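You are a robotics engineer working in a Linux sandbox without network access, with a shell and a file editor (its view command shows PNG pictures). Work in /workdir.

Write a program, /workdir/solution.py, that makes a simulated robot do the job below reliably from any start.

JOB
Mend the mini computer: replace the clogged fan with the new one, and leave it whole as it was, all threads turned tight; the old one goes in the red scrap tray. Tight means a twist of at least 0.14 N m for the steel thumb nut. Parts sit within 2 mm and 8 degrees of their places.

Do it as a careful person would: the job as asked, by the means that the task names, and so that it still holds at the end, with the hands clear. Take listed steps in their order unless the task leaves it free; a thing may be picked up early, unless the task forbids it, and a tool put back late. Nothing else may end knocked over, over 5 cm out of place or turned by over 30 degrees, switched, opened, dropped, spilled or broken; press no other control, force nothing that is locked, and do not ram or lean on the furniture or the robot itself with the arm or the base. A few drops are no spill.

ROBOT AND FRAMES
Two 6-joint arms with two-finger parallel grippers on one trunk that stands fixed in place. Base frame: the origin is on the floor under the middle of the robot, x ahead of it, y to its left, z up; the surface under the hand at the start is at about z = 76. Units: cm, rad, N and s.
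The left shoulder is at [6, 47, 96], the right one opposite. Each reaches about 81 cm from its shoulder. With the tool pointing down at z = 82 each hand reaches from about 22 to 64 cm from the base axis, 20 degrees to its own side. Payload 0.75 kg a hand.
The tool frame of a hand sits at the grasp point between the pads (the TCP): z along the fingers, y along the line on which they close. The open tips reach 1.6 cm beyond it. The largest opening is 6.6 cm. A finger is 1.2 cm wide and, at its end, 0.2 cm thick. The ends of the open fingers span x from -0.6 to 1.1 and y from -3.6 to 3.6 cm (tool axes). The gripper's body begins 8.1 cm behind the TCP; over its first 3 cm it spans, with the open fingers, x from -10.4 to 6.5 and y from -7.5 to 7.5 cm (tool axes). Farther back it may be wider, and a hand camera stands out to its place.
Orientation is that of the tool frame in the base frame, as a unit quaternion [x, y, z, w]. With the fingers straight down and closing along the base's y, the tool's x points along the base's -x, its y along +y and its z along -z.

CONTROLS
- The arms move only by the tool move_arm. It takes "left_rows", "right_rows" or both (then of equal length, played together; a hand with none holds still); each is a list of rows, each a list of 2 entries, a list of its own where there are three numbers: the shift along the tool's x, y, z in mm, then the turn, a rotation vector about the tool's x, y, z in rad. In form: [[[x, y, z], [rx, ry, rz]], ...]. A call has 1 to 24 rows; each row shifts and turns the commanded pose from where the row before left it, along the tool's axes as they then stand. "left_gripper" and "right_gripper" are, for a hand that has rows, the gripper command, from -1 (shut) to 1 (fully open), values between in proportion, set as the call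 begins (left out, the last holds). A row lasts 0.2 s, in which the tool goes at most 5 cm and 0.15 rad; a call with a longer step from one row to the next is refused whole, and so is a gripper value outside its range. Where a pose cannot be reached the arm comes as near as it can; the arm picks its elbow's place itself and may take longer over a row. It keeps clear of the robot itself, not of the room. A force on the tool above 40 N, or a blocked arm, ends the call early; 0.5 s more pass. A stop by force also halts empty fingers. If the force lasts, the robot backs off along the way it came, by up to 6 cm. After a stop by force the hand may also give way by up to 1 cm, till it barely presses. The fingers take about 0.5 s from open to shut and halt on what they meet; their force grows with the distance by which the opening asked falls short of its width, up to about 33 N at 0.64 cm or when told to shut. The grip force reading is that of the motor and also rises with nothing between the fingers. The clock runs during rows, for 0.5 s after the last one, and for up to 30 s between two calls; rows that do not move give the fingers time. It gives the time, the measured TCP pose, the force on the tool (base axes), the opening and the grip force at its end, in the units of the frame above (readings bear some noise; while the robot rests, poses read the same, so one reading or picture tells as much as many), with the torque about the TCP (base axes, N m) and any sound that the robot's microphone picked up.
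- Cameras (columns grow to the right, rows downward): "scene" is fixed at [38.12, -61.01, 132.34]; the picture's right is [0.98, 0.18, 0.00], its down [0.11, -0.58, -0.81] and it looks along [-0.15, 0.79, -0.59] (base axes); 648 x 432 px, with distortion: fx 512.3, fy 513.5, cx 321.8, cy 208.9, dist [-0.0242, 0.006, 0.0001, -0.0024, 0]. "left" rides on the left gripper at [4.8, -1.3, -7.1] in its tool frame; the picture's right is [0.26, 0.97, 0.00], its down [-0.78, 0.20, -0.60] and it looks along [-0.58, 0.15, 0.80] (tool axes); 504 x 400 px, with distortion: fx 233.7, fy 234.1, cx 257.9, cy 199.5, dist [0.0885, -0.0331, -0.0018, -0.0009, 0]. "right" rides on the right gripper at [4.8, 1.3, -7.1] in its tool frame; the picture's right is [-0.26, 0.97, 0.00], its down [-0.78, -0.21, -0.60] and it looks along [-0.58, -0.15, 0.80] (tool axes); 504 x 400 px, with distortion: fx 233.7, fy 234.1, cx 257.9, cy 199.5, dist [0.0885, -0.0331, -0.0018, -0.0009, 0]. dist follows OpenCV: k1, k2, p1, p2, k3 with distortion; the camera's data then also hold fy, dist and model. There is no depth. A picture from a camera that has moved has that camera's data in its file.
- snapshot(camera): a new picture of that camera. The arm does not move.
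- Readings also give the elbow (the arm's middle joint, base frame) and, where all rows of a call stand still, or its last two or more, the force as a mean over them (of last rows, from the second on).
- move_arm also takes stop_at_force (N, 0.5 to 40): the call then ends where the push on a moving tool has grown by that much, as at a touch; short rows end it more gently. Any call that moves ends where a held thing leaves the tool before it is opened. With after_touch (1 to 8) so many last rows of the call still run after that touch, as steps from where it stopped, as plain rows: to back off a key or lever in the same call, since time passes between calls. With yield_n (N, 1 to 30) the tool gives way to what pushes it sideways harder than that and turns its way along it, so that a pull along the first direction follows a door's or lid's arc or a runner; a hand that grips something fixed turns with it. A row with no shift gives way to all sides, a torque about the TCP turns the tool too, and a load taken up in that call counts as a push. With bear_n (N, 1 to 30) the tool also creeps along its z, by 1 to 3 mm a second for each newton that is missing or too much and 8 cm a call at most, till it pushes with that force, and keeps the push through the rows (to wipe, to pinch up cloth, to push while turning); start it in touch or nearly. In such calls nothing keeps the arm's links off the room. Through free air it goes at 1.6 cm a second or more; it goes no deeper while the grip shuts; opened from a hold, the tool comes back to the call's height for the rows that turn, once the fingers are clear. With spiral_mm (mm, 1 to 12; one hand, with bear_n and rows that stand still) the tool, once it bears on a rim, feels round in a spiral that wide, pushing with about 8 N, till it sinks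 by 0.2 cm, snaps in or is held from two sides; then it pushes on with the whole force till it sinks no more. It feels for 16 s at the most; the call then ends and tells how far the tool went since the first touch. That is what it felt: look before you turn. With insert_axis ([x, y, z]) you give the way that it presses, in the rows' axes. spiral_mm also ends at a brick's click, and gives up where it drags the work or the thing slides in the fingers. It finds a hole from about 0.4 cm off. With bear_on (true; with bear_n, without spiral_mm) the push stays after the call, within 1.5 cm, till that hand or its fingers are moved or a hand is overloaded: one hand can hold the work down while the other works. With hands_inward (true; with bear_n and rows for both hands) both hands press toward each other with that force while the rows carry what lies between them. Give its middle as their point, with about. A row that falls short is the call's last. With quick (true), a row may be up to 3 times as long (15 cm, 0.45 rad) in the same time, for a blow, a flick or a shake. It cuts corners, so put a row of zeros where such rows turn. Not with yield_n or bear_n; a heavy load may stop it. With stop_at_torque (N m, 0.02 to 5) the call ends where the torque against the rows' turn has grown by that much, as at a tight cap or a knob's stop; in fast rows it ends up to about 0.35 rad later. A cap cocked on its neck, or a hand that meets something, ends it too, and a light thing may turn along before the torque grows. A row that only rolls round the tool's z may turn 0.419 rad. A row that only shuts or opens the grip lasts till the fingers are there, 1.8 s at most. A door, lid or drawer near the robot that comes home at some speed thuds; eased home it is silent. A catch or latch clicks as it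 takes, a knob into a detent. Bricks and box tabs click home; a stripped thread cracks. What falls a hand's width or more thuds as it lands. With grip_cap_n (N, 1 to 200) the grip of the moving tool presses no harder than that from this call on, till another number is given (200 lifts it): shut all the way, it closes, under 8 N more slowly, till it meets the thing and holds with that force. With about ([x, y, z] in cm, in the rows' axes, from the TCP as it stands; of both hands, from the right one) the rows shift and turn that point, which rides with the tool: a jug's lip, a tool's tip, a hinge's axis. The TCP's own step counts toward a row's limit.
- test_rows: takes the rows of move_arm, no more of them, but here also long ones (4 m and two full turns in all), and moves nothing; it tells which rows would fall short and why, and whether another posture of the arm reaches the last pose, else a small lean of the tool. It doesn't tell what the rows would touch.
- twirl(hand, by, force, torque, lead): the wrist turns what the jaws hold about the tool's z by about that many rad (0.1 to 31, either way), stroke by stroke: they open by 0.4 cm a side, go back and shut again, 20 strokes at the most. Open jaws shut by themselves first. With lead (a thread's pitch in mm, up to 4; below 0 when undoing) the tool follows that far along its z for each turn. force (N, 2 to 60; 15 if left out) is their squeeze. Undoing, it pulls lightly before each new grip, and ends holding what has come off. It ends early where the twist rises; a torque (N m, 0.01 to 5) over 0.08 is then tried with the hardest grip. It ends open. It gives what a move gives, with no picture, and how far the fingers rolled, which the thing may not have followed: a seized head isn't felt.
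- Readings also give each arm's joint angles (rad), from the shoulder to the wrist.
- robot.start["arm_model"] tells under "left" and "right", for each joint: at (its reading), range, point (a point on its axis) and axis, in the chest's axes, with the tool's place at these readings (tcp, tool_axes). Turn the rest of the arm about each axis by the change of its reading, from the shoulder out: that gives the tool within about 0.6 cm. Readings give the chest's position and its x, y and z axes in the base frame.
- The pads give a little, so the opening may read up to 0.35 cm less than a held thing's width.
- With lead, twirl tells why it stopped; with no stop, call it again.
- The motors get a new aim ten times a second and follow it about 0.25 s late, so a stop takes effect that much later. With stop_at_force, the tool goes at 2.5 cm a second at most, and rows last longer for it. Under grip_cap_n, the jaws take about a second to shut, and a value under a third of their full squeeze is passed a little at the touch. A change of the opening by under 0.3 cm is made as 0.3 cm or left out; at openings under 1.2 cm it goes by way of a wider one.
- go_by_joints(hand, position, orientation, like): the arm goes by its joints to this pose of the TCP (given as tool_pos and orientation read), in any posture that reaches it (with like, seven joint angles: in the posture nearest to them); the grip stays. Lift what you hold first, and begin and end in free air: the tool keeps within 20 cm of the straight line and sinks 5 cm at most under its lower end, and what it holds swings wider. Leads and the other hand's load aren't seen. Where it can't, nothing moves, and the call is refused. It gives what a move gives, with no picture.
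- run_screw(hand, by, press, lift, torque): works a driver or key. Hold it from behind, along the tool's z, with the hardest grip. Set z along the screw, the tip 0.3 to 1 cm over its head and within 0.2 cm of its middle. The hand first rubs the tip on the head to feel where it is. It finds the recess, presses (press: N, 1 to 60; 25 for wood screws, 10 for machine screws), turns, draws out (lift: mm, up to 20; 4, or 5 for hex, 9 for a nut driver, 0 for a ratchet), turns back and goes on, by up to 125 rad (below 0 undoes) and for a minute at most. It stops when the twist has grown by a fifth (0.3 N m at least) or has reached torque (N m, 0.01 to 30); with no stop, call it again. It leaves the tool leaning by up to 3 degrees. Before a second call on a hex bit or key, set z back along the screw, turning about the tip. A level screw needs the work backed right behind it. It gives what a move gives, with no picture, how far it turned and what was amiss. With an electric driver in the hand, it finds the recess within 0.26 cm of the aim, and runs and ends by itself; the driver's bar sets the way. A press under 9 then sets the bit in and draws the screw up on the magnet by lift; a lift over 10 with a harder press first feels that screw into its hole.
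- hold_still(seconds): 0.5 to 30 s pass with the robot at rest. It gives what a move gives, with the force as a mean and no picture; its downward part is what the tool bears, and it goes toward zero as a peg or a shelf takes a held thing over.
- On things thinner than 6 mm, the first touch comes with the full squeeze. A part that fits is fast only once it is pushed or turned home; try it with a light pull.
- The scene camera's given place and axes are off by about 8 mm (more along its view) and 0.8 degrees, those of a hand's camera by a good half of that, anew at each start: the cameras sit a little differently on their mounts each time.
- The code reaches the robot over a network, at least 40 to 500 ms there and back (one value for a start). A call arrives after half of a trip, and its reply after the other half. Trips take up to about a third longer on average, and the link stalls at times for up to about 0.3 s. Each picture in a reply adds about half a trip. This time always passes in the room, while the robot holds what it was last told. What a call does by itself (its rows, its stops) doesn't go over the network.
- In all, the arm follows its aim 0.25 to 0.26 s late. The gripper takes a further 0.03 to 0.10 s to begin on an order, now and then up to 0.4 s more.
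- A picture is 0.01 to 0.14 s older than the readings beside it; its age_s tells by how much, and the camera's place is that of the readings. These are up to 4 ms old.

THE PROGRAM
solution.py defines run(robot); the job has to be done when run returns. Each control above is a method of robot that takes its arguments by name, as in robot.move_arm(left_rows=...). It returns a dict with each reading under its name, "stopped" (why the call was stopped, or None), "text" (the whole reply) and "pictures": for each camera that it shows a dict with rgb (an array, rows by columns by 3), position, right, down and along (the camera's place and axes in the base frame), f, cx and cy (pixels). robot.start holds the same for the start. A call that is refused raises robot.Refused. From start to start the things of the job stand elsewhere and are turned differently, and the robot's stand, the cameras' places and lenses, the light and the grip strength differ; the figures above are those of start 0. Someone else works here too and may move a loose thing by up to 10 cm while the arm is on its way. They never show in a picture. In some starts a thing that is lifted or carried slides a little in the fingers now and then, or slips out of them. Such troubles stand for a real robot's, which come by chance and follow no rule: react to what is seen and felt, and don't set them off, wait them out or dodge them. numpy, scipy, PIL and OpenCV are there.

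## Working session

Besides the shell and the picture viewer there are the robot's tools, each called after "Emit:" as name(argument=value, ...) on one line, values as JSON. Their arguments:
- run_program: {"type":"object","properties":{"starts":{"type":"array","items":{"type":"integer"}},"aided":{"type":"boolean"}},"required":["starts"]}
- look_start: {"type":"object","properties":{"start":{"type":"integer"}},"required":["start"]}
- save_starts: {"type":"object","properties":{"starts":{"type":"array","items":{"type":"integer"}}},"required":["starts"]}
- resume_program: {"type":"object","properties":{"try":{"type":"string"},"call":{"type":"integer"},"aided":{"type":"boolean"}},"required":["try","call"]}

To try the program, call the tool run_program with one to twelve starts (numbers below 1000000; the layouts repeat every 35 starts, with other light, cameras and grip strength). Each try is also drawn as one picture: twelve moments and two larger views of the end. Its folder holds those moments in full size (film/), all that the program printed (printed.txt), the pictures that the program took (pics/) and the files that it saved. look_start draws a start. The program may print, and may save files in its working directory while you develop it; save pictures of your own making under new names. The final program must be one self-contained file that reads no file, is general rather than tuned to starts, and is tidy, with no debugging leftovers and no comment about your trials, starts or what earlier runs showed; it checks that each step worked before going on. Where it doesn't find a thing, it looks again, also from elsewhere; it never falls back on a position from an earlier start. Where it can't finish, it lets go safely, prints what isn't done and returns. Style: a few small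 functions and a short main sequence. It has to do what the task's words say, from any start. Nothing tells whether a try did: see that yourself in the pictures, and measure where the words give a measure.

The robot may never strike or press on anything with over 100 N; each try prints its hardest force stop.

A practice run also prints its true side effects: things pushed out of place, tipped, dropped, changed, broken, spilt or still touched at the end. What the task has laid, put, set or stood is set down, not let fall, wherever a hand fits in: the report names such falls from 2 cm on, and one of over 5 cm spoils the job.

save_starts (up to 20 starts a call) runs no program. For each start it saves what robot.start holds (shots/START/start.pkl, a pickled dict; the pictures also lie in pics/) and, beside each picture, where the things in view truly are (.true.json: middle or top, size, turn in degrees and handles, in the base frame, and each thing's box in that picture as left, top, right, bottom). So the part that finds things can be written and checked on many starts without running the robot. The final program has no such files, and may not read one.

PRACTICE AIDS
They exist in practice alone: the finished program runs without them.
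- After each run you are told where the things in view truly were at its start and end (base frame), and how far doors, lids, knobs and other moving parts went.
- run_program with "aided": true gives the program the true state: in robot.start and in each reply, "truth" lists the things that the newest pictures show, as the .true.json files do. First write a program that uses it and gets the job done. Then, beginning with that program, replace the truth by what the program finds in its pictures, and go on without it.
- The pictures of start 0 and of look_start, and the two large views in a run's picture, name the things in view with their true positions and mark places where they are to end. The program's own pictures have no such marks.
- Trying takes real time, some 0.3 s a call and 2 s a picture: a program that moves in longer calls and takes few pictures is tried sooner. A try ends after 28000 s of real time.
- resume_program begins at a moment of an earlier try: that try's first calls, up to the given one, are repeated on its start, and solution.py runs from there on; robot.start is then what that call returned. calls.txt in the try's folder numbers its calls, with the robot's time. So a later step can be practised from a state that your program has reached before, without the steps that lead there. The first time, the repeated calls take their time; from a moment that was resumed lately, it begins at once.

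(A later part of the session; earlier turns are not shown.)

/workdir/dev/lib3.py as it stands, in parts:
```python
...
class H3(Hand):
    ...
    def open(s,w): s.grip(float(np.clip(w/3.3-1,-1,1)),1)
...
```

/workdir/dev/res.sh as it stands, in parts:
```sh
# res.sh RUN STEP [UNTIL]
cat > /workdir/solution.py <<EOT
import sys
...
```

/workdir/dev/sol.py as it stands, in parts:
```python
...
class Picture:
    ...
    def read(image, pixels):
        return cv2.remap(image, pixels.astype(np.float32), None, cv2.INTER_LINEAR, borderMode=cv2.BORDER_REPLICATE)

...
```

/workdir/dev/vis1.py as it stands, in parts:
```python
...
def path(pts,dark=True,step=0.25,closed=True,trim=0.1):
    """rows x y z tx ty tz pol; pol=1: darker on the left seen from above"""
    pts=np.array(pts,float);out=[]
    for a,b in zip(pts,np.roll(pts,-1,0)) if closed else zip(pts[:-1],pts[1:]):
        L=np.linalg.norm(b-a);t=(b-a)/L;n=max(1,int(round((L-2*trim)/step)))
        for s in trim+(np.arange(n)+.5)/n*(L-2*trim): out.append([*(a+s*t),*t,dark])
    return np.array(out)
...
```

```bash
cd /workdir/dev; sed -n 840,1250p sol.py
```

```text
                return

    def approach(self, hand, thing, pose, above, higher=4):
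        """Come over a thing, find it and stop a little above a pose given in its frame."""
        self.travel(hand, raised(thing.pose @ pose, above + higher))
        self.find(hand, thing)
        self.align(hand, thing, raised(pose, above), .2)

    def clearance(self, hand, pose, opening, *but):
        """The least gap between the hand and the things, or what may lie low on the table."""
        middles, radii = hand.spheres(pose, opening)
        return min([(middles[4:, 2] - radii[4:]).min() - TABLE - 2.4] + [(thing.distance(middles) - radii).min() for thing in self.others(*but)])

    def effort(self, hand, pose, thing, *but):
        """How awkward it is to hold a thing at a pose: tilted, cramped, or with the hand's bulk toward the back of the desk."""
        clearance = self.clearance(hand, pose, thing.size[1] + 1, thing, *but)
        if clearance < .3 - thing.fallen or not hand.reaches(pose, raised(pose, 6)):
            return np.inf
        return 6 * norm(pose[:2, 2]) + 4 * max(0, 1.5 - clearance) - pose[0, 0]

    def room(self, thing, places):
        """How much more room than it needs a thing has at each place, with the fingers at its sides."""
        half = thing.size[:2] / 2
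        spots = [complex(x, y) for x, y in itertools.product(*(np.linspace(-h, h, int(1.4 * h) + 2) for h in half))]
        spots = np.r_[spots, (half[1] + 1) * 1j ** np.arange(4)][:, None] * np.exp(1j * places[:, 2]) + places[:, :2] @ [1, 1j]
        return self.top.room(np.dstack([spots.real, spots.imag]), self.others(thing), thing).min(0) - .8

    def free_places(self, thing, cost):
        """The places where a thing has room, and their costs, which favour the roomy ones."""
        places = np.array(list(itertools.product(range(24, 58), range(-36, 37), np.arange(12) * PI / 6)), float)
        room = self.room(thing, places)
        return places[room > 0], (cost(places) - 3 * np.minimum(room, 2.5))[room > 0]

    def best_place(self, hand, thing, hold, places, costs, height=0.0, receiver=None):
        """The least cost, and its place, among the places that a hand reaches with a given hold on a thing,
        and from where the receiver, if there is one, can take it."""
        wrist = apply(hold, [0, 0, -20])
        radii = np.abs((places[:, :2] - hand.shoulder) @ [1, 1j] + complex(*wrist[:2]) * np.exp(1j * places[:, 2]))
        order, best = [i for i in np.argsort(costs) if 24 < radii[i] < 57.5], (np.inf, None)
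        for i in [order[rank] for rank in np.unique(np.geomspace(1, 9999, 150).astype(int) - 1) if rank < len(order)]:
            if costs[i] - 1 < best[0]:
                pose = on_table(places[i], height)
                cost = costs[i] + self.effort(hand, pose @ hold, thing, *[self.tray] * (height > 0))
                if receiver and cost < best[0]:
                    cost += min(self.effort(receiver, pose @ other, thing) for other in thing.grasps) + 1
                best = min(best, (cost, places[i]), key=lambda option: option[0])
        return best

    def choose(self, thing, cost, holds=None):
        """The hand and the grasp for taking a thing; cost(hand, grasp) tells what comes of each."""
        under = [other for other in self.others(thing) if other.distance(thing.pose[:3, 3]) < .1]
        in_way = np.vstack([apply(self.case.pose, POSTS)] + [apply(other.pose, other.edges[:, :3]) for other in under])
        options = [(np.inf, None, None)]
        for hand, hold in itertools.product(self.hands, holds or thing.grasps):
            effort = self.effort(hand, thing.pose @ hold, thing, *under)
            if effort < np.inf:
                fingers = [[.4, side * (thing.size[1] / 2 + .8 + .4 * up), 1.2 - up] for side in (-1, 1) for up in (0, 1, 2)]
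                cramped = max(0, 1.5 - norm(apply(thing.pose @ hold, fingers)[:, None] - in_way, axis=2).min()) if under else 0
                options.append((effort + 10 * cramped + cost(hand, hold), hand, hold))
        return min(options, key=lambda option: option[0])[1:]

    def close_on(self, hand, thing, pose):
        """Shut the fingers on a thing that is at a pose."""
        hand.grip(0)
        if abs(hand.opening - thing.size[1] + .12) > .35:
            thing.lay(place_of(pose), pose[2, 3] - TABLE, fallen=True)
            raise Trouble(f"the fingers missed the {thing.name}")
        hand.in_hand = inv(hand.pose) @ pose
        hand.in_hand[1, 3] = 0
        if thing.place is not None and not thing.fallen:
            self.top.clear(thing)
        hand.load = thing
        thing.lay(None)

    def take(self, hand, thing, hold):
        self.use(hand).grip(thing.size[1] + 1.5)
        self.approach(hand, thing, hold, thing.size[2] + .6 - apply(hold, [0, 0, 1.6])[2])
        self.align(hand, thing, hold, .17)
        self.close_on(hand, thing, thing.pose)

    def release(self, hand, rise):
        thing, hand.load = hand.load, None
        hand.relax()
        hand.grip(thing.size[1] + .8)
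        hand.lift(rise)

    def set_down(self, hand, place, height=0.0):
        thing = hand.load
        if not thing.tip:
            hand.check_load()
        self.travel(hand, on_table(place, height + .6) @ inv(hand.in_hand))
        hand.go(on_table(place, height - .25) @ inv(hand.in_hand), .3, touching=True)
        thing.lay(place_of(hand.pose @ hand.in_hand), height)
        self.release(hand, thing.size[2] + 2.5)
        if not (thing.tip or hand.look(thing)):
            thing.fallen = True
            raise Trouble(f"the {thing.name} is not where it was put")

    def park(self, hand, cost, receiver=None):
        """Set the held thing down at the free place that costs least, after a look that it is still free."""
        thing = hand.load
        for _ in range(4):
            _, place = self.best_place(hand, thing, inv(hand.in_hand), *self.free_places(thing, cost), receiver=receiver)
            if place is None:
                self.top.forget_specks()
                continue
            self.travel(hand, on_table(place, 3.6) @ inv(hand.in_hand))
            self.top.survey(hand.view(), 24, self.others())
            if self.room(thing, place[None])[0] > -.4:
                self.top.bare &= norm(self.top.cells[..., :2] - place[:2], axis=2) > .5
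                return self.set_down(hand, place)
        raise Trouble(f"there is no room for the {thing.name}")

    def put_aside(self, hand):
        """Park the held thing near the case, in easy reach and away from the front edge. The lid's way is kept apart from the nuts."""
        thing, origin = hand.load, (self.home if hand.load is self.case else self.case.place)[:2]
        nuts = [nut.place[:2] for nut in self.nuts if nut.place is not None]

        def closeness(points, ends):
            return np.maximum(10 - norm(np.linspace(origin, ends, 6).reshape(6, -1, 2) - points, axis=2).min(0), 0)

        def cost(places, parked=thing):
            spots = places[:, :2]
            far, near_edge = np.maximum([norm(spots - hand.shoulder, axis=1) - 52, 36 - spots[:, 0]], 0)
            plain = norm(spots - origin, axis=1) + 1.5 * far + .6 * near_edge
            if parked is self.lid:
                return plain + 3 * sum(closeness(nut, spots) for nut in nuts)
            if parked not in self.nuts:
                return plain
            if self.lid.place is not None:
                return plain + 3 * closeness(spots, self.lid.place[:2])
            wanted, costs = self.free_places(self.lid, lambda places: cost(places, self.lid))
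            return plain + 3 * sum(closeness(spots, wanted[best, :2]) for best in np.argsort(costs)[:1])

        self.park(hand, cost)

    def pass_on(self, thing, receiver):
        """Move a thing to where the receiver takes it more easily; with the receiver itself, if it can."""
        origin = self.case.place if thing.place is None else thing.place

        def cost(places):
            return 2 * np.maximum(norm(places[:, :2] - receiver.shoulder, axis=1) - 54, 0) + .3 * norm(places[:, :2] - origin[:2], axis=1)

        hand = next((hand for hand in self.hands if hand.load is thing), None)
        if hand is None:
            places, costs = self.free_places(thing, cost)
            hand, hold = self.choose(thing, lambda hand, hold: self.best_place(hand, thing, hold, places, costs)[0] + 30 * (hand is not receiver))
            if hand is None:
                thing.fallen = True
                raise Trouble(f"the {thing.name} lies where no hand gets at it")
            self.take(hand, thing, hold)
        self.park(hand, cost, receiver)
# ---------------------------------------------------------------- the job

THREAD_TURN, THREAD_DEPTH = 38, .5
TIGHT = .14
CROSSWISE = 1.25


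def look_round(bench):
    """Find the things and the free parts of the top, and get to know both hands."""
    bench.top.survey(bench.scene(), 200, [])
    for thing in bench.others():
        thing.lay(None)
    for thing in (bench.tray, bench.case, bench.new_fan):
        if not bench.spot(thing):
            raise Trouble(f"the {thing.name} is not to be seen")
    for hand in sorted(bench.hands, key=lambda hand: hand is bench.nearest_hand(bench.case)):
        thing = bench.case if hand is bench.nearest_hand(bench.case) else min(
            (bench.case, bench.tray), key=lambda thing: norm(thing.place[:2] - hand.shoulder))
        for _ in bench.overlook(bench.use(hand), thing.place, 11):
            if hand.mount_score < .8:
                hand.calibrate()
            hand.grip(6.6)
            if hand.mount_score and bench.search(hand, thing):
                bench.top.survey(hand.view(), 30, bench.others())
        if not hand.mount_score:
            raise Trouble(f"the {hand.side} camera does not see its fingers")
        for x in (42, 28):
            bench.travel(hand, on_table((x, 26 * hand.sign, 0), 18) @ grasp(0, 0))
            bench.top.survey(hand.view(), 42, bench.others())
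    bench.home = bench.stand = bench.case.place
    bench.top.clear(bench.case, 2)
    bench.top.clear(bench.tray, .1)


def places_near(bench, middle):
    """Places round a given one where the case has room, and how far from it they are."""
    shifts = np.array(list(itertools.product(range(-16, 17), range(-16, 17), np.arange(-10, 11) * .15)))
    room = bench.room(bench.case, middle + shifts)
    return middle + shifts[room > 0], (norm(shifts * [1, 1, 9], axis=1) - np.minimum(room, 2))[room > 0]


def shift_case(bench, places, costs):
    """Set the case at the cheapest of these places; tells whether a hand was fit to."""
    case = bench.case
    hand, hold = bench.choose(case, lambda hand, hold: bench.best_place(hand, case, hold, places, costs)[0])
    if hand:
        place = bench.best_place(hand, case, hold, places, costs)[1]
        bench.take(hand, case, hold)
        bench.set_down(hand, place)
        bench.stand = case.place
    return hand is not None


def studs_at(places):
    return np.array([places[:, :2] + end * STUD * np.c_[np.cos(places[:, 2]), np.sin(places[:, 2])] for end in (1, -1)])


def is_steady(bench, places, spare=0):
    """Where both studs are so far from the top's edge that the case cannot tip over it when they are pressed."""
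    return bench.top.at(bench.top.inland(bench.case), studs_at(places)).min(0) > 4 + spare


def suits(bench, hand, places, spare):
    """Where the case is steady, a hand reaches both studs from straight above, and the other hand one of them aslant."""
    studs = studs_at(places)
    return (is_steady(bench, places, spare) & (norm(studs - hand.shoulder, axis=2).max(0) < 58.5 - spare)
            & (norm(studs - hand.partner.shoulder, axis=2).min(0) < 72 - spare))


def has_crept(bench):
    """Whether the case, which turns a little with its nuts, has come close to the edge, or left its stand and come close to something."""
    place = bench.case.place[None]
    turned = abs(wrap(place[0, 2] - bench.stand[2])) > .2
    return not is_steady(bench, place)[0] or turned and bench.room(bench.case, place)[0] < .3


def bring_case_near(bench):
    """Move the case if it has crept or the working hand does not reach it well. That is the hand with more room to put things aside."""
    parking, _ = bench.free_places(bench.lid, lambda places: 0)
    hands = sorted(bench.hands, key=lambda hand: -(norm(parking[:, :2] - hand.shoulder, axis=1) < 56).sum())
    for hand in [bench.worker] if bench.worker else hands:
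        places, costs = places_near(bench, bench.stand)
        fit, near = suits(bench, hand, places, 2.5), suits(bench, hand, bench.case.place[None], 0)[0]
        if near and not has_crept(bench) or shift_case(bench, places[fit], costs[fit]) or near:
            bench.worker = hand
            return hand
    raise Trouble("the case cannot be brought within reach")


def nut_height(nut):
    return THREAD_DEPTH * np.clip(nut.undone / THREAD_TURN, 0, 1)


def over_stud(bench, nut, height, along=.15):
    """The tool's pose, in the case's frame, round a nut that is this high above the lid, with the lid in the camera's view."""
    for turn in (.4, 0, .8, -.4, 1.2):
        pose = raised(frame(nut.seat), height) @ grasp(.35, (nut.seat[0] < 0) * PI + bench.worker.sign * turn, along=along)
        if bench.worker.solve(bench.case.pose @ pose, roll=2.7) is not None:
            return pose
    raise Trouble("a nut is out of reach")


def pinch_nut(hand, nut):
    hand.grip(0)
    if not 1.7 < hand.opening < 2.3:
        nut.lay(place_of(hand.pose), LID_TOP, fallen=True)
        raise Trouble("the fingers missed the nut")


def come_to_nut(bench, nut):
    hand = bench.use(bring_case_near(bench))
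    pose = over_stud(bench, nut, nut_height(nut))
    hand.grip(3.6)
    bench.approach(hand, bench.case, pose, 1.7)
    hand.settle(bench.case.pose @ pose, .2, .5)
    pinch_nut(hand, nut)


def regrip(bench, nut, turn):
    """Let go of the nut, centre the hand on it anew and take it again, ready for a turn."""
    hand, case, height = bench.worker, bench.case, nut_height(nut)
    hand.press(0)
    if has_crept(bench):
        hand.grip(3.3)
        come_to_nut(bench, nut)
    pose = over_stud(bench, nut, height)
    hand.grip(3.3)
    hand.roll(hand.roll_for(case.pose @ pose))
    with case.seen_as(np.vstack([SHUT_CASE, moved(NUT, raised(frame(nut.seat), height))])):
        bench.align(hand, case, pose, .17)
    hand.wind_up(turn)
    pinch_nut(hand, nut)


def turn_nut(bench, nut, by, press, twist, step=.41):
    """Turn a nut, bearing on it so that the case stays put. Tells whether that was ended by a twist of so many N m."""
    hand = bench.worker
    regrip(bench, nut, by)
    hand.press(press)
    start = hand.angles[5]
    try:
        return hand.roll(by, step, stop_at_torque=twist)
    finally:
        nut.undone += hand.spin * (hand.angles[5] - start)


def take_off_nut(bench, nut):
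    if nut.place is not None:
        return
    come_to_nut(bench, nut)
    binds = 0
    for _ in range(14):
        if turn_nut(bench, nut, STROKE, min(7 + binds, 13), min(.05 + .01 * binds, .1)):
            binds += 1
            turn_nut(bench, nut, .4, 15, .4, .1)
        if nut.undone > THREAD_TURN + 3:
            regrip(bench, nut, 0)
            if lift_from_case(bench, nut, THREAD_DEPTH, 1):
                return bench.put_aside(bench.worker)
    raise Trouble("a nut does not come off")


def lift_from_case(bench, part, height, rise):
    """Grip a part at a height over its seat and lift it; if the case comes along, set it down again."""
    hand, low, seat = bench.worker, bench.worker.pose, raised(frame(part.seat), height)
    bench.close_on(hand, part, bench.case.pose @ seat)
    hand.heard = ""
    for more in np.arange(.3, 3, .4):
        hand.go(raised(low, rise + more), .3, touching=True)
        risen = hand.pose[2, 3] - low[2, 3]
        if risen > rise:
            break
    if "pop" in hand.heard or hand.left_behind(bench.case, seat[:3, 3], risen):
        return True
    hand.go(low, .3, touching=True)
    hand.load = None
    return False


def over_lid(bench, height):
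    """The handier of the tool's two poses, in the case's frame, round a lid at this height."""
    return min((raised(hold, height) for hold in bench.lid.grasps), key=lambda pose: bench.effort(bench.worker, bench.case.pose @ pose, bench.case))


def take_off_lid(bench):
    """The held lid hides the case, so it is rolled crosswise to show that the case has stayed down."""
    if bench.lid.place is not None:
        return
    bench.case.edges = SHUT_CASE
    hand, case, lid = bench.use(bring_case_near(bench)), bench.case, bench.lid
    pose = over_lid(bench, RIM + .15)
    hand.grip(6.6)
    bench.approach(hand, case, pose, 1.3)
    bench.align(hand, case, pose, .1)
    bench.close_on(hand, lid, raised(case.pose, RIM))
    low, turn, case.edges = hand.pose, -CROSSWISE * np.sign(hand.spin * hand.angles[5]), CLOGGED_CASE
    hand.settle(raised(low, 3.3), .3, .4)
    hand.roll(turn)
    with case.seen_as(CASE_ENDS):
        stayed = hand.look(case)
    if not stayed:
        hand.roll(-turn)
        hand.go(raised(low, .3), .3, touching=True)
        bench.release(hand, 4)
        lid.lay(case.place, RIM, fallen=True)
        raise Trouble("the case came up with the lid")
    bench.put_aside(hand)


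def plan_pull(bench):
    """Poses in the case's frame for the hand that pulls the fan and for the one that pinches a stud, well apart."""
    case, worker, helper, options = bench.case, bench.worker, bench.worker.partner, []
    pulls = [grasp(SEAT + .35, yaw, tilt) for yaw in (PI / 2, -PI / 2) for tilt in (0, .25, -.25, .5, -.5)]
    pinches = [frame([end * STUD, 0, 3.6], [0, 0, yaw]) @ frame(turn=[0, PI + tilt, 0]) @ frame([-.38, 0, -1.1])
               for end in (1, -1) for yaw in np.arange(24) * PI / 12 for tilt in (.5, .65, .8, -.7, -.85, -1)]
    pulls, pinches = ([pose for pose in poses if hand.reaches(case.pose @ pose, raised(case.pose @ pose, 6))
                       and bench.clearance(hand, case.pose @ pose, 5, case) > .2] for hand, poses in ((worker, pulls), (helper, pinches)))
    for pull, pinch in itertools.product(pulls, pinches):
        middles, radii = helper.spheres(pinch, .5)
        apart = min((norm(middles[:, None] - others, axis=2) - radii[:, None] - sizes).min()
                    for others, sizes in (worker.spheres(raised(pull, rise), 4.8) for rise in (0, 2, 4, 6)))
        if apart > -.3:
            options.append((min(apart, .8) - norm(pull[:2, 2]) + .5 * min(pinch[2, 0], 0), pull, pinch))
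    if not options:
        places, costs = places_near(bench, case.place)
        fit = suits(bench, worker, places, 2.5) & (np.abs(places[:, 2] - case.place[2]) > .4)
        shift_case(bench, places[fit], costs[fit])
        raise Trouble("the hands could not both get at the case where it stood")
    return max(options, key=lambda option: option[0])[1:]


def pull_old_fan(bench):
    """The fan is a push fit, so one hand holds the case down by a stud while the other pulls."""
    case, worker = bench.case, bring_case_near(bench)
    helper, (pull, pinch) = worker.partner, plan_pull(bench)
    case.edges = CLOGGED_CASE
    bench.use(helper).grip(5)
    bench.approach(helper, case, pinch, 2.2)
    helper.grip(2.4)
    helper.settle(case.pose @ pinch, .2, .5)
    helper.grip(0)
    if helper.opening < .2:
        raise Trouble("the fingers missed the stud")
    helper.press(6)
    worker.grip(4.8)
    bench.approach(worker, case, pull, 3, 3)
    bench.align(worker, case, raised(pull, 1.2), .15)
    bench.align(worker, case, pull, .2)
    case.edges = EMPTY_CASE
    if not lift_from_case(bench, bench.old_fan, 0, 1.7):
        case.edges = CLOGGED_CASE
        raise Trouble("the old fan does not come out")
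    worker.go(raised(worker.pose, 3))
    helper.relax()
    helper.grip(1.6)
    helper.go(raised(helper.pose @ frame([0, 0, -2]), .7), .5)
    helper.go(helper.pose @ frame([0, 0, -7]))
    bench.rest(helper)
```

```bash
cd /workdir/dev; sed -n 1250,1660p sol.py
```

```text
def scrap_old_fan(bench):
    fan, tray = bench.old_fan, bench.tray

    def into_tray(hand, hold):
        places = tray.place + np.outer(np.arange(24), [0, 0, PI / 12])
        return bench.best_place(hand, fan, hold, places, np.zeros(24), .4)

    if fan.place is None:
        pull_old_fan(bench)
    for _ in range(5):
        if fan.place is not None and tray.distance(fan.pose[:3, 3]) == 0:
            return
        hand = next((hand for hand in bench.hands if hand.load), None)
        if hand is None:
            hand, hold = bench.choose(fan, lambda hand, hold: into_tray(hand, hold)[0])
            if hand:
                bench.take(hand, fan, hold)
        place = hand and into_tray(hand, inv(hand.in_hand))[1]
        if place is None:
            bench.pass_on(fan, bench.nearest_hand(tray))
            continue
        pose = frame([0, 0, .4], [0, 0, place[2] - tray.place[2]])
        bench.approach(hand, tray, pose @ inv(hand.in_hand), 3)
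        bench.set_down(hand, place_of(tray.pose @ pose), .4)
    raise Trouble("the old fan does not get to the tray")


def take_upright(bench, thing, fits=lambda hold: True):
    """Take a thing from straight above with the working hand, passing it nearer first if need be."""
    for _ in range(4):
        hand, hold = bench.choose(thing, lambda hand, hold: 0 if hand is bench.worker and hold[2, 2] < -.999 and fits(hold) else np.inf)
        if hand:
            return bench.take(hand, thing, hold)
        bench.pass_on(thing, bench.worker)
    raise Trouble(f"the {thing.name} does not get within reach")


def search_pattern(width, count=20):
    """Offsets that spiral out from a point."""
    return [width * np.sqrt(i / count) * np.array([np.cos(2.4 * i), np.sin(2.4 * i), 0]) for i in range(count)]


def snap_in(hand, pose):
    """Press the held thing home, harder and harder. Tells whether it was heard to snap."""
    hand.heard = ""
    with contextlib.suppress(Trouble):
        hand.go(pose, .25, touching=True)
        for force in (12, 18, *range(22, 44, 3)):
            if hand.push < 26 and "snap" not in hand.heard:
                hand.press(force)
    hand.press(0)
    return "snap" in hand.heard


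def fit_new_fan(bench):
    hand, case, fan = bench.worker, bench.case, bench.new_fan
    take_upright(bench, fan)
    seats = [frame([0, 0, SEAT], [0, 0, quarter * PI / 2]) for quarter in range(4)]
    seat = min((seat for seat in seats if abs((seat @ inv(hand.in_hand))[0, 1]) > .7),
               key=lambda seat: abs(hand.roll_for(case.pose @ seat @ inv(hand.in_hand)) + hand.spin * hand.angles[5]))
    bench.approach(hand, case, seat @ inv(hand.in_hand), 3.3)
    for offset in search_pattern(.15, 5):
        hand.check_load()
        pose = frame(offset) @ seat @ inv(hand.in_hand)
        bench.align(hand, case, raised(pose, 1.4), .15)
        bench.align(hand, case, raised(pose, .7), .1)
        if snap_in(hand, case.pose @ pose):
            case.edges = WALLS
            return bench.release(hand, 4.5)
    raise Trouble("the new fan does not snap in")


def put_on_lid(bench):
    """The lid is lined up crosswise and rolled back; then it tries for the studs, a little apart each time."""
    hand, case, lid = bench.use(bring_case_near(bench)), bench.case, bench.lid
    bench.travel(hand, case.pose @ raised(over_lid(bench, RIM), 5))
    if lid.place is None:
        return check_lid(bench)
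    case.edges = WALLS
    bench.find(hand, case)
    take_upright(bench, lid, lambda hold: hand.solve(case.pose @ raised(hold, RIM), roll=2.9) is not None)

    def holding(offset, height):
        return raised(frame(offset), height) @ inv(hand.in_hand)

    def ends():
        return apply(hand.pose @ hand.in_hand, [[STUD, 0, 0], [-STUD, 0, 0]])[:, 2] - TABLE

    def sinks(offset, height):
        hand.go(case.pose @ holding(offset, height), .25, touching=True)
        hand.check_load()
        return ends().max() < max(height, RIM) + .45

    turn = -CROSSWISE * np.sign(hand.spin * hand.wanted[5] + hand.roll_for(case.pose @ holding((0, 0, 0), RIM)))
    across = frame(turn=[0, 0, -turn])
    with case.seen_as(CASE_ENDS):
        bench.align(hand, case, holding((0, 0, 0), STUD_TOP + 1.2) @ across, .3)
    for offset in search_pattern(.26):
        hand.check_load()
        with case.seen_as(CASE_ENDS):
            bench.align(hand, case, holding(offset, STUD_TOP + .6) @ across, .08)
        hand.roll(hand.roll_for(case.pose @ holding(offset, STUD_TOP + .6)))
        if all(sinks(offset, height) for height in (STUD_TOP + .1, STUD_TOP - .4, STUD_TOP - .9, RIM - .2)):
            bench.release(hand, 4)
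            return check_lid(bench)
        hand.relax()
        hand.settle(raised(hand.pose, STUD_TOP + .6 - ends().min()), .2, .3)
        hand.roll(turn)
    raise Trouble("the lid does not go over the studs")


def check_lid(bench):
    case, lid = bench.case, bench.lid
    lid.lay(case.place, RIM, fallen=True)
    if not bench.worker.look(lid) or lid.lie[0] > RIM + .15 or norm(lid.lie[1:]) > .1:
        raise Trouble("the lid does not lie flat on the case")
    lid.lay(None)
    case.edges = SHUT_CASE


def put_on_nut(bench, nut):
    hand, case = bring_case_near(bench), bench.case
    nut.undone = THREAD_TURN
    take_upright(bench, nut)
    hand.check_load()

    def holding(offset, height):
        pose = frame(offset) @ over_stud(bench, nut, height - LID_TOP, 0)
        return pose @ frame([0, 0, 1.95] - hand.in_hand[:3, 3])

    bench.approach(hand, case, holding((0, 0, 0), STUD_TOP), 1.5)
    for offset in search_pattern(.3):
        hand.check_load()
        bench.align(hand, case, holding(offset, STUD_TOP + .35), .08)
        hand.go(case.pose @ holding(offset, STUD_TOP - .55), .25, touching=True)
        for force, depth in ((6, .4), (9, .27)):
            hand.press(force)
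            hand.roll(.25)
            hand.roll(-.25)
            bench.find(hand, case)
            if hand.check_load()[2, 3] < TABLE + STUD_TOP - depth:
                hand.load = None
                return hand.relax()
        hand.relax()
        hand.go(raised(hand.pose, .5), .3)
    raise Trouble("a nut does not go on its stud")


def screw_on_nut(bench, nut):
    """Run the nut down in strokes. Where it binds, turn it slowly under a hard press till the twist is well over tight."""
    hand, binds = bench.worker, 0
    (come_to_nut if nut.place is None else put_on_nut)(bench, nut)
    for _ in range(16):
        press, step = (13, .2) if nut.undone < 1.3 * STROKE else (8, .41)
        if not turn_nut(bench, nut, -STROKE, press, .05, step):
            continue
        seated = nut.undone < 3
        if turn_nut(bench, nut, -.5, min(15 + 3 * binds, 24), max(1.45 - .1 * binds, 1.1) * TIGHT, .05):
            if seated:
                hand.grip(3.6)
                return hand.lift(4)
            turn_nut(bench, nut, 2, 13, .1)
        binds += seated
    raise Trouble("a nut does not get tight")


def put_case_back(bench):
    def astray(places):
        """By what share of 5 cm or 30 degrees places differ from the case's first one."""
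        shifts = (places - bench.home).T
        return np.maximum(norm(shifts[:2], axis=0) / 5, np.abs(wrap(shifts[2])) / (PI / 6))

    bench.survey(bench.use(bench.worker), bench.case)
    if astray(bench.case.place) > .65:
        if not np.any(astray(places_near(bench, bench.home)[0]) < .5):
            bench.top.forget_specks()
        places, costs = places_near(bench, bench.home)
        shift_case(bench, places, costs + 20 * astray(places))
    if astray(bench.case.place) > .85:
        raise Trouble("the case is not back in its place")


def let_go(bench):
    """After trouble: note what has slipped away, and lift the empty hands clear."""
    for hand in bench.hands:
        if hand.load and abs(hand.opening - hand.load.size[1]) > .6:
            hand.load.lay(place_of(hand.pose @ hand.in_hand), fallen=True)
            hand.load = None
        if hand.load is None and hand.pose[2, 3] < TABLE + 10:
            hand.relax()
            hand.grip(hand.opening + 1)
            hand.go(hand.above(hand.pose @ frame([0, 0, -3]), 3), 1)


def fit_posture(picture, nut, tip, yaw):
    """The score, x and y of a nut that is tipped in a given way."""
    place, spread = np.r_[nut.place[:2], yaw], np.array([.3, .3, .2, .03, .03, .12])
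    edges = nut_outline(tip, on_table(place, nut.lie[0]), picture.camera)
    places = place + np.array(list(itertools.product(np.arange(-1.2, 1.3, .1), np.arange(-1.2, 1.3, .1), [0])))
    pose = on_table(places[picture.contrast(edges, places, nut.lie[0], .1).argmax()], nut.lie[0])
    score, x, _ = picture.fit(edges, lambda x: inv(picture.camera) @ pose @ frame(*np.split(spread * x, 2)), np.zeros(6), 3)
    return score - .004 * x @ x + .08 * (tip > 1), *apply(pose, (spread * x)[:3])[:2]


def unlikely(bench, nut, place):
    """Whether a place for a nut is amid clutter or inside something."""
    solids = bench.others(nut, bench.tray) if nut.lie[0] < (3 if bench.lid.place is None else 1) else []
    return bench.top.bare_share(place, 2.5) < .4 or any(solid.distance(on_table(place, .6)[:3, 3]) < .5 for solid in solids)


def examine_nut(bench, hand, nut):
    """Tell from three sides how a nut is tipped. Gives a score, the tip, the place and the height."""
    postures = [(0, 0), (PI, PI), *itertools.product((.8, PI / 2), np.arange(18) * PI / 9)]
    pictures = [hand.view() for _ in bench.overlook(hand, nut.place, 8 + nut.lie[0])]
    for picture, decoy in itertools.product(pictures, bench.decoys(nut)):
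        picture.hide(*decoy)
    fits = np.array([[fit_posture(picture, nut, *posture) for picture in pictures] for posture in postures])
    best = fits[..., 0].mean(1).argmax()
    (tip, yaw), scores, spots = postures[best], fits[best, :, 0], fits[best, :, 1:]
    place = np.r_[np.median(spots, 0), yaw]
    return scores.mean() - .06 * norm(spots.std(0)) - .15 * unlikely(bench, nut, place), tip, place, nut.lie[0]


def nut_clues(bench, hand, nut):
    """Places and heights at which a fallen nut may lie: where its rims seem to show, at grey spots of the table, and where it was last."""
    last, bias, grey, clues = (nut.place, nut.lie[0]), hand.bias, 0, []
    for _ in bench.overlook(hand, nut.place, 13):
        grey = np.maximum(grey, bench.top.greyness(hand.view(), bench.others(nut)))
        if bench.search(hand, nut):
            clues.append((nut.place, nut.lie[0]))
        nut.lay(*last, fallen=True)
        hand.bias = bias
    for rank in (1, 3):
        spot = bench.top.cells.reshape(-1, 3)[grey.argmax()]
        if grey.max() > .05:
            clues.insert(rank, (spot * [1, 1, 0], 0))
        grey *= norm(bench.top.cells - spot, axis=2) > 2.5
    return clues + [(last[0], height) for height in {last[1], 0}]


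def find_nut(bench, hand, nut):
    """Examine the clues till one is clear, round where the nut was last and else round the case. The best match counts."""
    last = nut.place, nut.lie[0]
    for origin in (last, (bench.case.place, 0)):
        nut.lay(*origin, fallen=True)
        finds = []
        for clue in nut_clues(bench, hand, nut):
            nut.lay(*clue, fallen=True)
            finds.append(examine_nut(bench, hand, nut))
            if finds[-1][0] > .58:
                break
        score, tip, place, height = max(finds, key=lambda find: find[0])
        if score > .45:
            nut.tip = tip
            return nut.lay(place, height, fallen=True)
    nut.lay(*last, fallen=True)
    raise Trouble("a nut is not to be found")


def right_nut(bench, nut):
    """Take a tipped nut with the hand aslant, and set it down with the hand tilted the other way. Tells whether a hand was fit to."""
    holds = [grasp(.15 if nut.tip == PI else .45, yaw + turn, share * tilt) for yaw in np.arange(-2, 3) * .6 * (nut.tip == PI)
             for turn, tilt in ((0, .62), (PI, -.8)) for share in (1, .5, 0)]
    hand, hold = bench.choose(nut, lambda hand, hold: norm(nut.place[:2] - hand.shoulder) / 10 - 15 * nut.tip * abs(hold[2, 0]) - 3 * hold[2, 0], holds)
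    if hand is None:
        return False
    bench.use(hand).grip(4.2)
    nut.fallen = False
    for above in (4, 1.8):
        bench.travel(hand, raised(nut.pose @ hold, above))
        with nut.seen_as(nut_outline(nut.tip, nut.pose, hand.pose @ hand.mount)):
            hand.look(nut)
    hand.settle(nut.pose @ hold, .15, .5)
    bench.close_on(hand, nut, nut.pose)
    way, middle = np.sign(hold[1, 1]), apply(hand.in_hand @ resting(nut.tip), [0, 0, .875])
    turn = min(nut.tip, way * np.arcsin(hold[2, 0]) + .61 + .09 * way)
    nut.tip -= turn
    hand.in_hand = frame(middle, [0, way * turn, 0]) @ frame(turn=turn_of(hand.in_hand))
    hand.in_hand = hand.in_hand @ frame(-apply(resting(nut.tip), [0, 0, .875]))
    bench.put_aside(hand)
    nut.fallen = True
    return True


def drag_free(bench, thing):
    """Slide a thing into the open, with the fingertips on its top."""
    hand, others = bench.use(bench.nearest_hand(thing)), bench.others(thing)

    def merit(way):
        gaps = [min(other.distance(apply(frame(share * way) @ thing.pose, thing.edges[:, :3])).min() for other in others)
                for share in np.arange(1, 6) / 5]
        return (np.minimum(gaps, 2).sum() + 5 * min(bench.room(thing, (thing.place + way)[None])[0], 1)
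                - max(norm((thing.place + way)[:2] - hand.shoulder) - 54, 0))

    way = max((5 * np.array([np.cos(angle), np.sin(angle), 0]) for angle in np.arange(16) * PI / 8), key=merit)
    top = frame(apply(thing.pose, [0, 0, thing.size[2]]))
    poses = [top @ grasp(-.5 * abs(np.sin(tilt)), yaw, tilt) for yaw in np.arange(8) * PI / 4 for tilt in (0, .3, .6)]
    pose = min(poses, key=lambda pose: sum(bench.effort(hand, frame(share * way) @ pose, thing, *others) for share in (0, 1)))
    hand.grip(0)
    bench.travel(hand, raised(pose, 2))
    for depth in np.arange(7) * .25:
        hand.go(raised(pose, -depth), .3, touching=True)
        if hand.push > 15:
            break
    hand.go(raised(frame(way) @ pose, -depth), .3, touching=True)
    hand.lift(4)
    thing.lay(thing.place + way, fallen=True)


def lift_free(bench, thing):
    """Take a thing that lies askew by any grasp, level it and put it aside. Tells whether a hand was fit to."""
    hand, hold = bench.choose(thing, lambda hand, hold: .5 * abs(hold[0, 3]), thing.spare_grasps)
    if hand:
        top = apply(thing.pose, thing.corners()[::2])[:, 2].max() - TABLE
        bench.take(hand, thing, hold)
        hand.go(on_table(place_of(hand.pose @ hand.in_hand), top) @ inv(hand.in_hand), .3, touching=True)
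        bench.put_aside(hand)
    return hand is not None


def on_seat(bench, part):
    shift = apply(inv(bench.case.pose), part.pose[:3, 3]) - part.seat
    if part in bench.nuts:
        return norm(shift * [1, 1, .4]) < .4
    return norm(shift) < .4 and abs(wrap(part.place[2] - bench.case.place[2], part.period)) < .1


def recover(bench, thing):
    """Find a thing that has fallen. Unless it is back on its seat, see that it lies flat on the table, with room for the fingers."""
    hand, struck = bench.use(bench.nearest_hand(thing)), []
    hand.grip(6.6)
    thing.fallen = True
    if thing in bench.nuts:
        find_nut(bench, hand, thing)
    else:
        next(bench.overlook(hand, thing.place, 9))
        bench.find(hand, thing)
        struck = [nut for nut in bench.nuts if nut.place is not None and thing.distance(nut.pose[:3, 3]) < 3]
    for nut in struck:
        nut.fallen = True
    flat = norm(thing.lie[1:]) < .12 and not thing.tip
    if flat and thing.seat and on_seat(bench, thing):
        return thing.lay(None)
    if flat and thing.lie[0] < .8:
        thing.lay(thing.place, .4 * (bench.tray.distance(raised(thing.pose, .5)[:3, 3]) == 0))
        if thing in (bench.case, bench.tray) or not struck and bench.choose(thing, lambda hand, hold: 0)[0]:
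            return
    if not (right_nut if thing.tip else lift_free)(bench, thing):
        drag_free(bench, thing)


def tidy_up(bench):
    """Put aside what is still held, and see to what has fallen."""
    let_go(bench)
    for hand in bench.hands:
        if hand.load:
            bench.put_aside(bench.use(hand))
    for _ in range(10):
        astray = [thing for thing in bench.others() if thing.fallen or thing.tip]
        if not astray:
            return
        recover(bench, astray[0])
    raise Trouble(f"the {astray[0].name} does not come to lie right")


def attempt(bench, step, *arguments):
    """Do a step, starting it again after trouble. Tells whether it worked."""
    for tries in range(7):
        try:
            if tries:
                tidy_up(bench)
            step(bench, *arguments)
            return True
        except Exception as trouble:
            print(f"{step.__name__.replace('_', ' ')}: {trouble}")
    return False


def put_down(bench):
    """Lower what is held till it rests on something, and open."""
    let_go(bench)
    for hand in bench.hands:
        if hand.load:
            goal = hand.pose
            while hand.pose[2, 3] < goal[2, 3] + .7:
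                goal = raised(goal, -.5)
                hand.go(goal, .3, touching=True)
            bench.release(hand, 6)


def withdraw(bench):
    for hand in bench.hands:
        bench.rest(hand)


def run(robot):
    bench = Bench(robot)
    first, second = bench.nuts
    steps = [(look_round,), (take_off_nut, first), (take_off_nut, second), (take_off_lid,), (scrap_old_fan,),
             (fit_new_fan,), (put_on_lid,), (screw_on_nut, first), (screw_on_nut, second), (put_case_back,)]
    while steps and attempt(bench, *steps[0]):
        del steps[0]
    if steps:
        print("Not done:", ", ".join(step[0].__name__.replace("_", " ") for step in steps))
        if not attempt(bench, tidy_up):
            attempt(bench, put_down)
    attempt(bench, withdraw)
```

```bash
cd /workdir/dev; cat build.py; ls src; python - <<'E'
import re
s=open('sol.py').read()
s=re.sub(r'\n+(# -{20,} )', r'\n\n\n\1', s)
open('/workdir/solution.py','w').write(s)
import ast,collections
t=ast.parse(s)
names=collections.Counter()
for n in ast.walk(t):
    if isinstance(n,ast.Name): names[n.id]+=isinstance(n.ctx,ast.Load)
    if isinstance(n,ast.Attribute): names[n.attr]+=isinstance(n.ctx,ast.Load)
for n in ast.walk(t):
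    if isinstance(n,(ast.FunctionDef,ast.ClassDef)) and not names[n.name]: print('unused def',n.name)
print([k for k,v in names.items() if not v])
E
diff sol.py /workdir/solution.py; python -c "import sys; sys.path.insert(0,'/workdir'); import solution"
```

```text
import glob,sys
open('/workdir/dev/sol.py','w').write(''.join(open(f).read() for f in sorted(glob.glob('/workdir/dev/src/*.py'))))
a_geom.py
b_models.py
c_picture.py
d_arm.py
e_hand.py
f_table.py
g_bench.py
h_job.py
unused def run
['_']
709a710
> 
991a993,994
> 
> 
```

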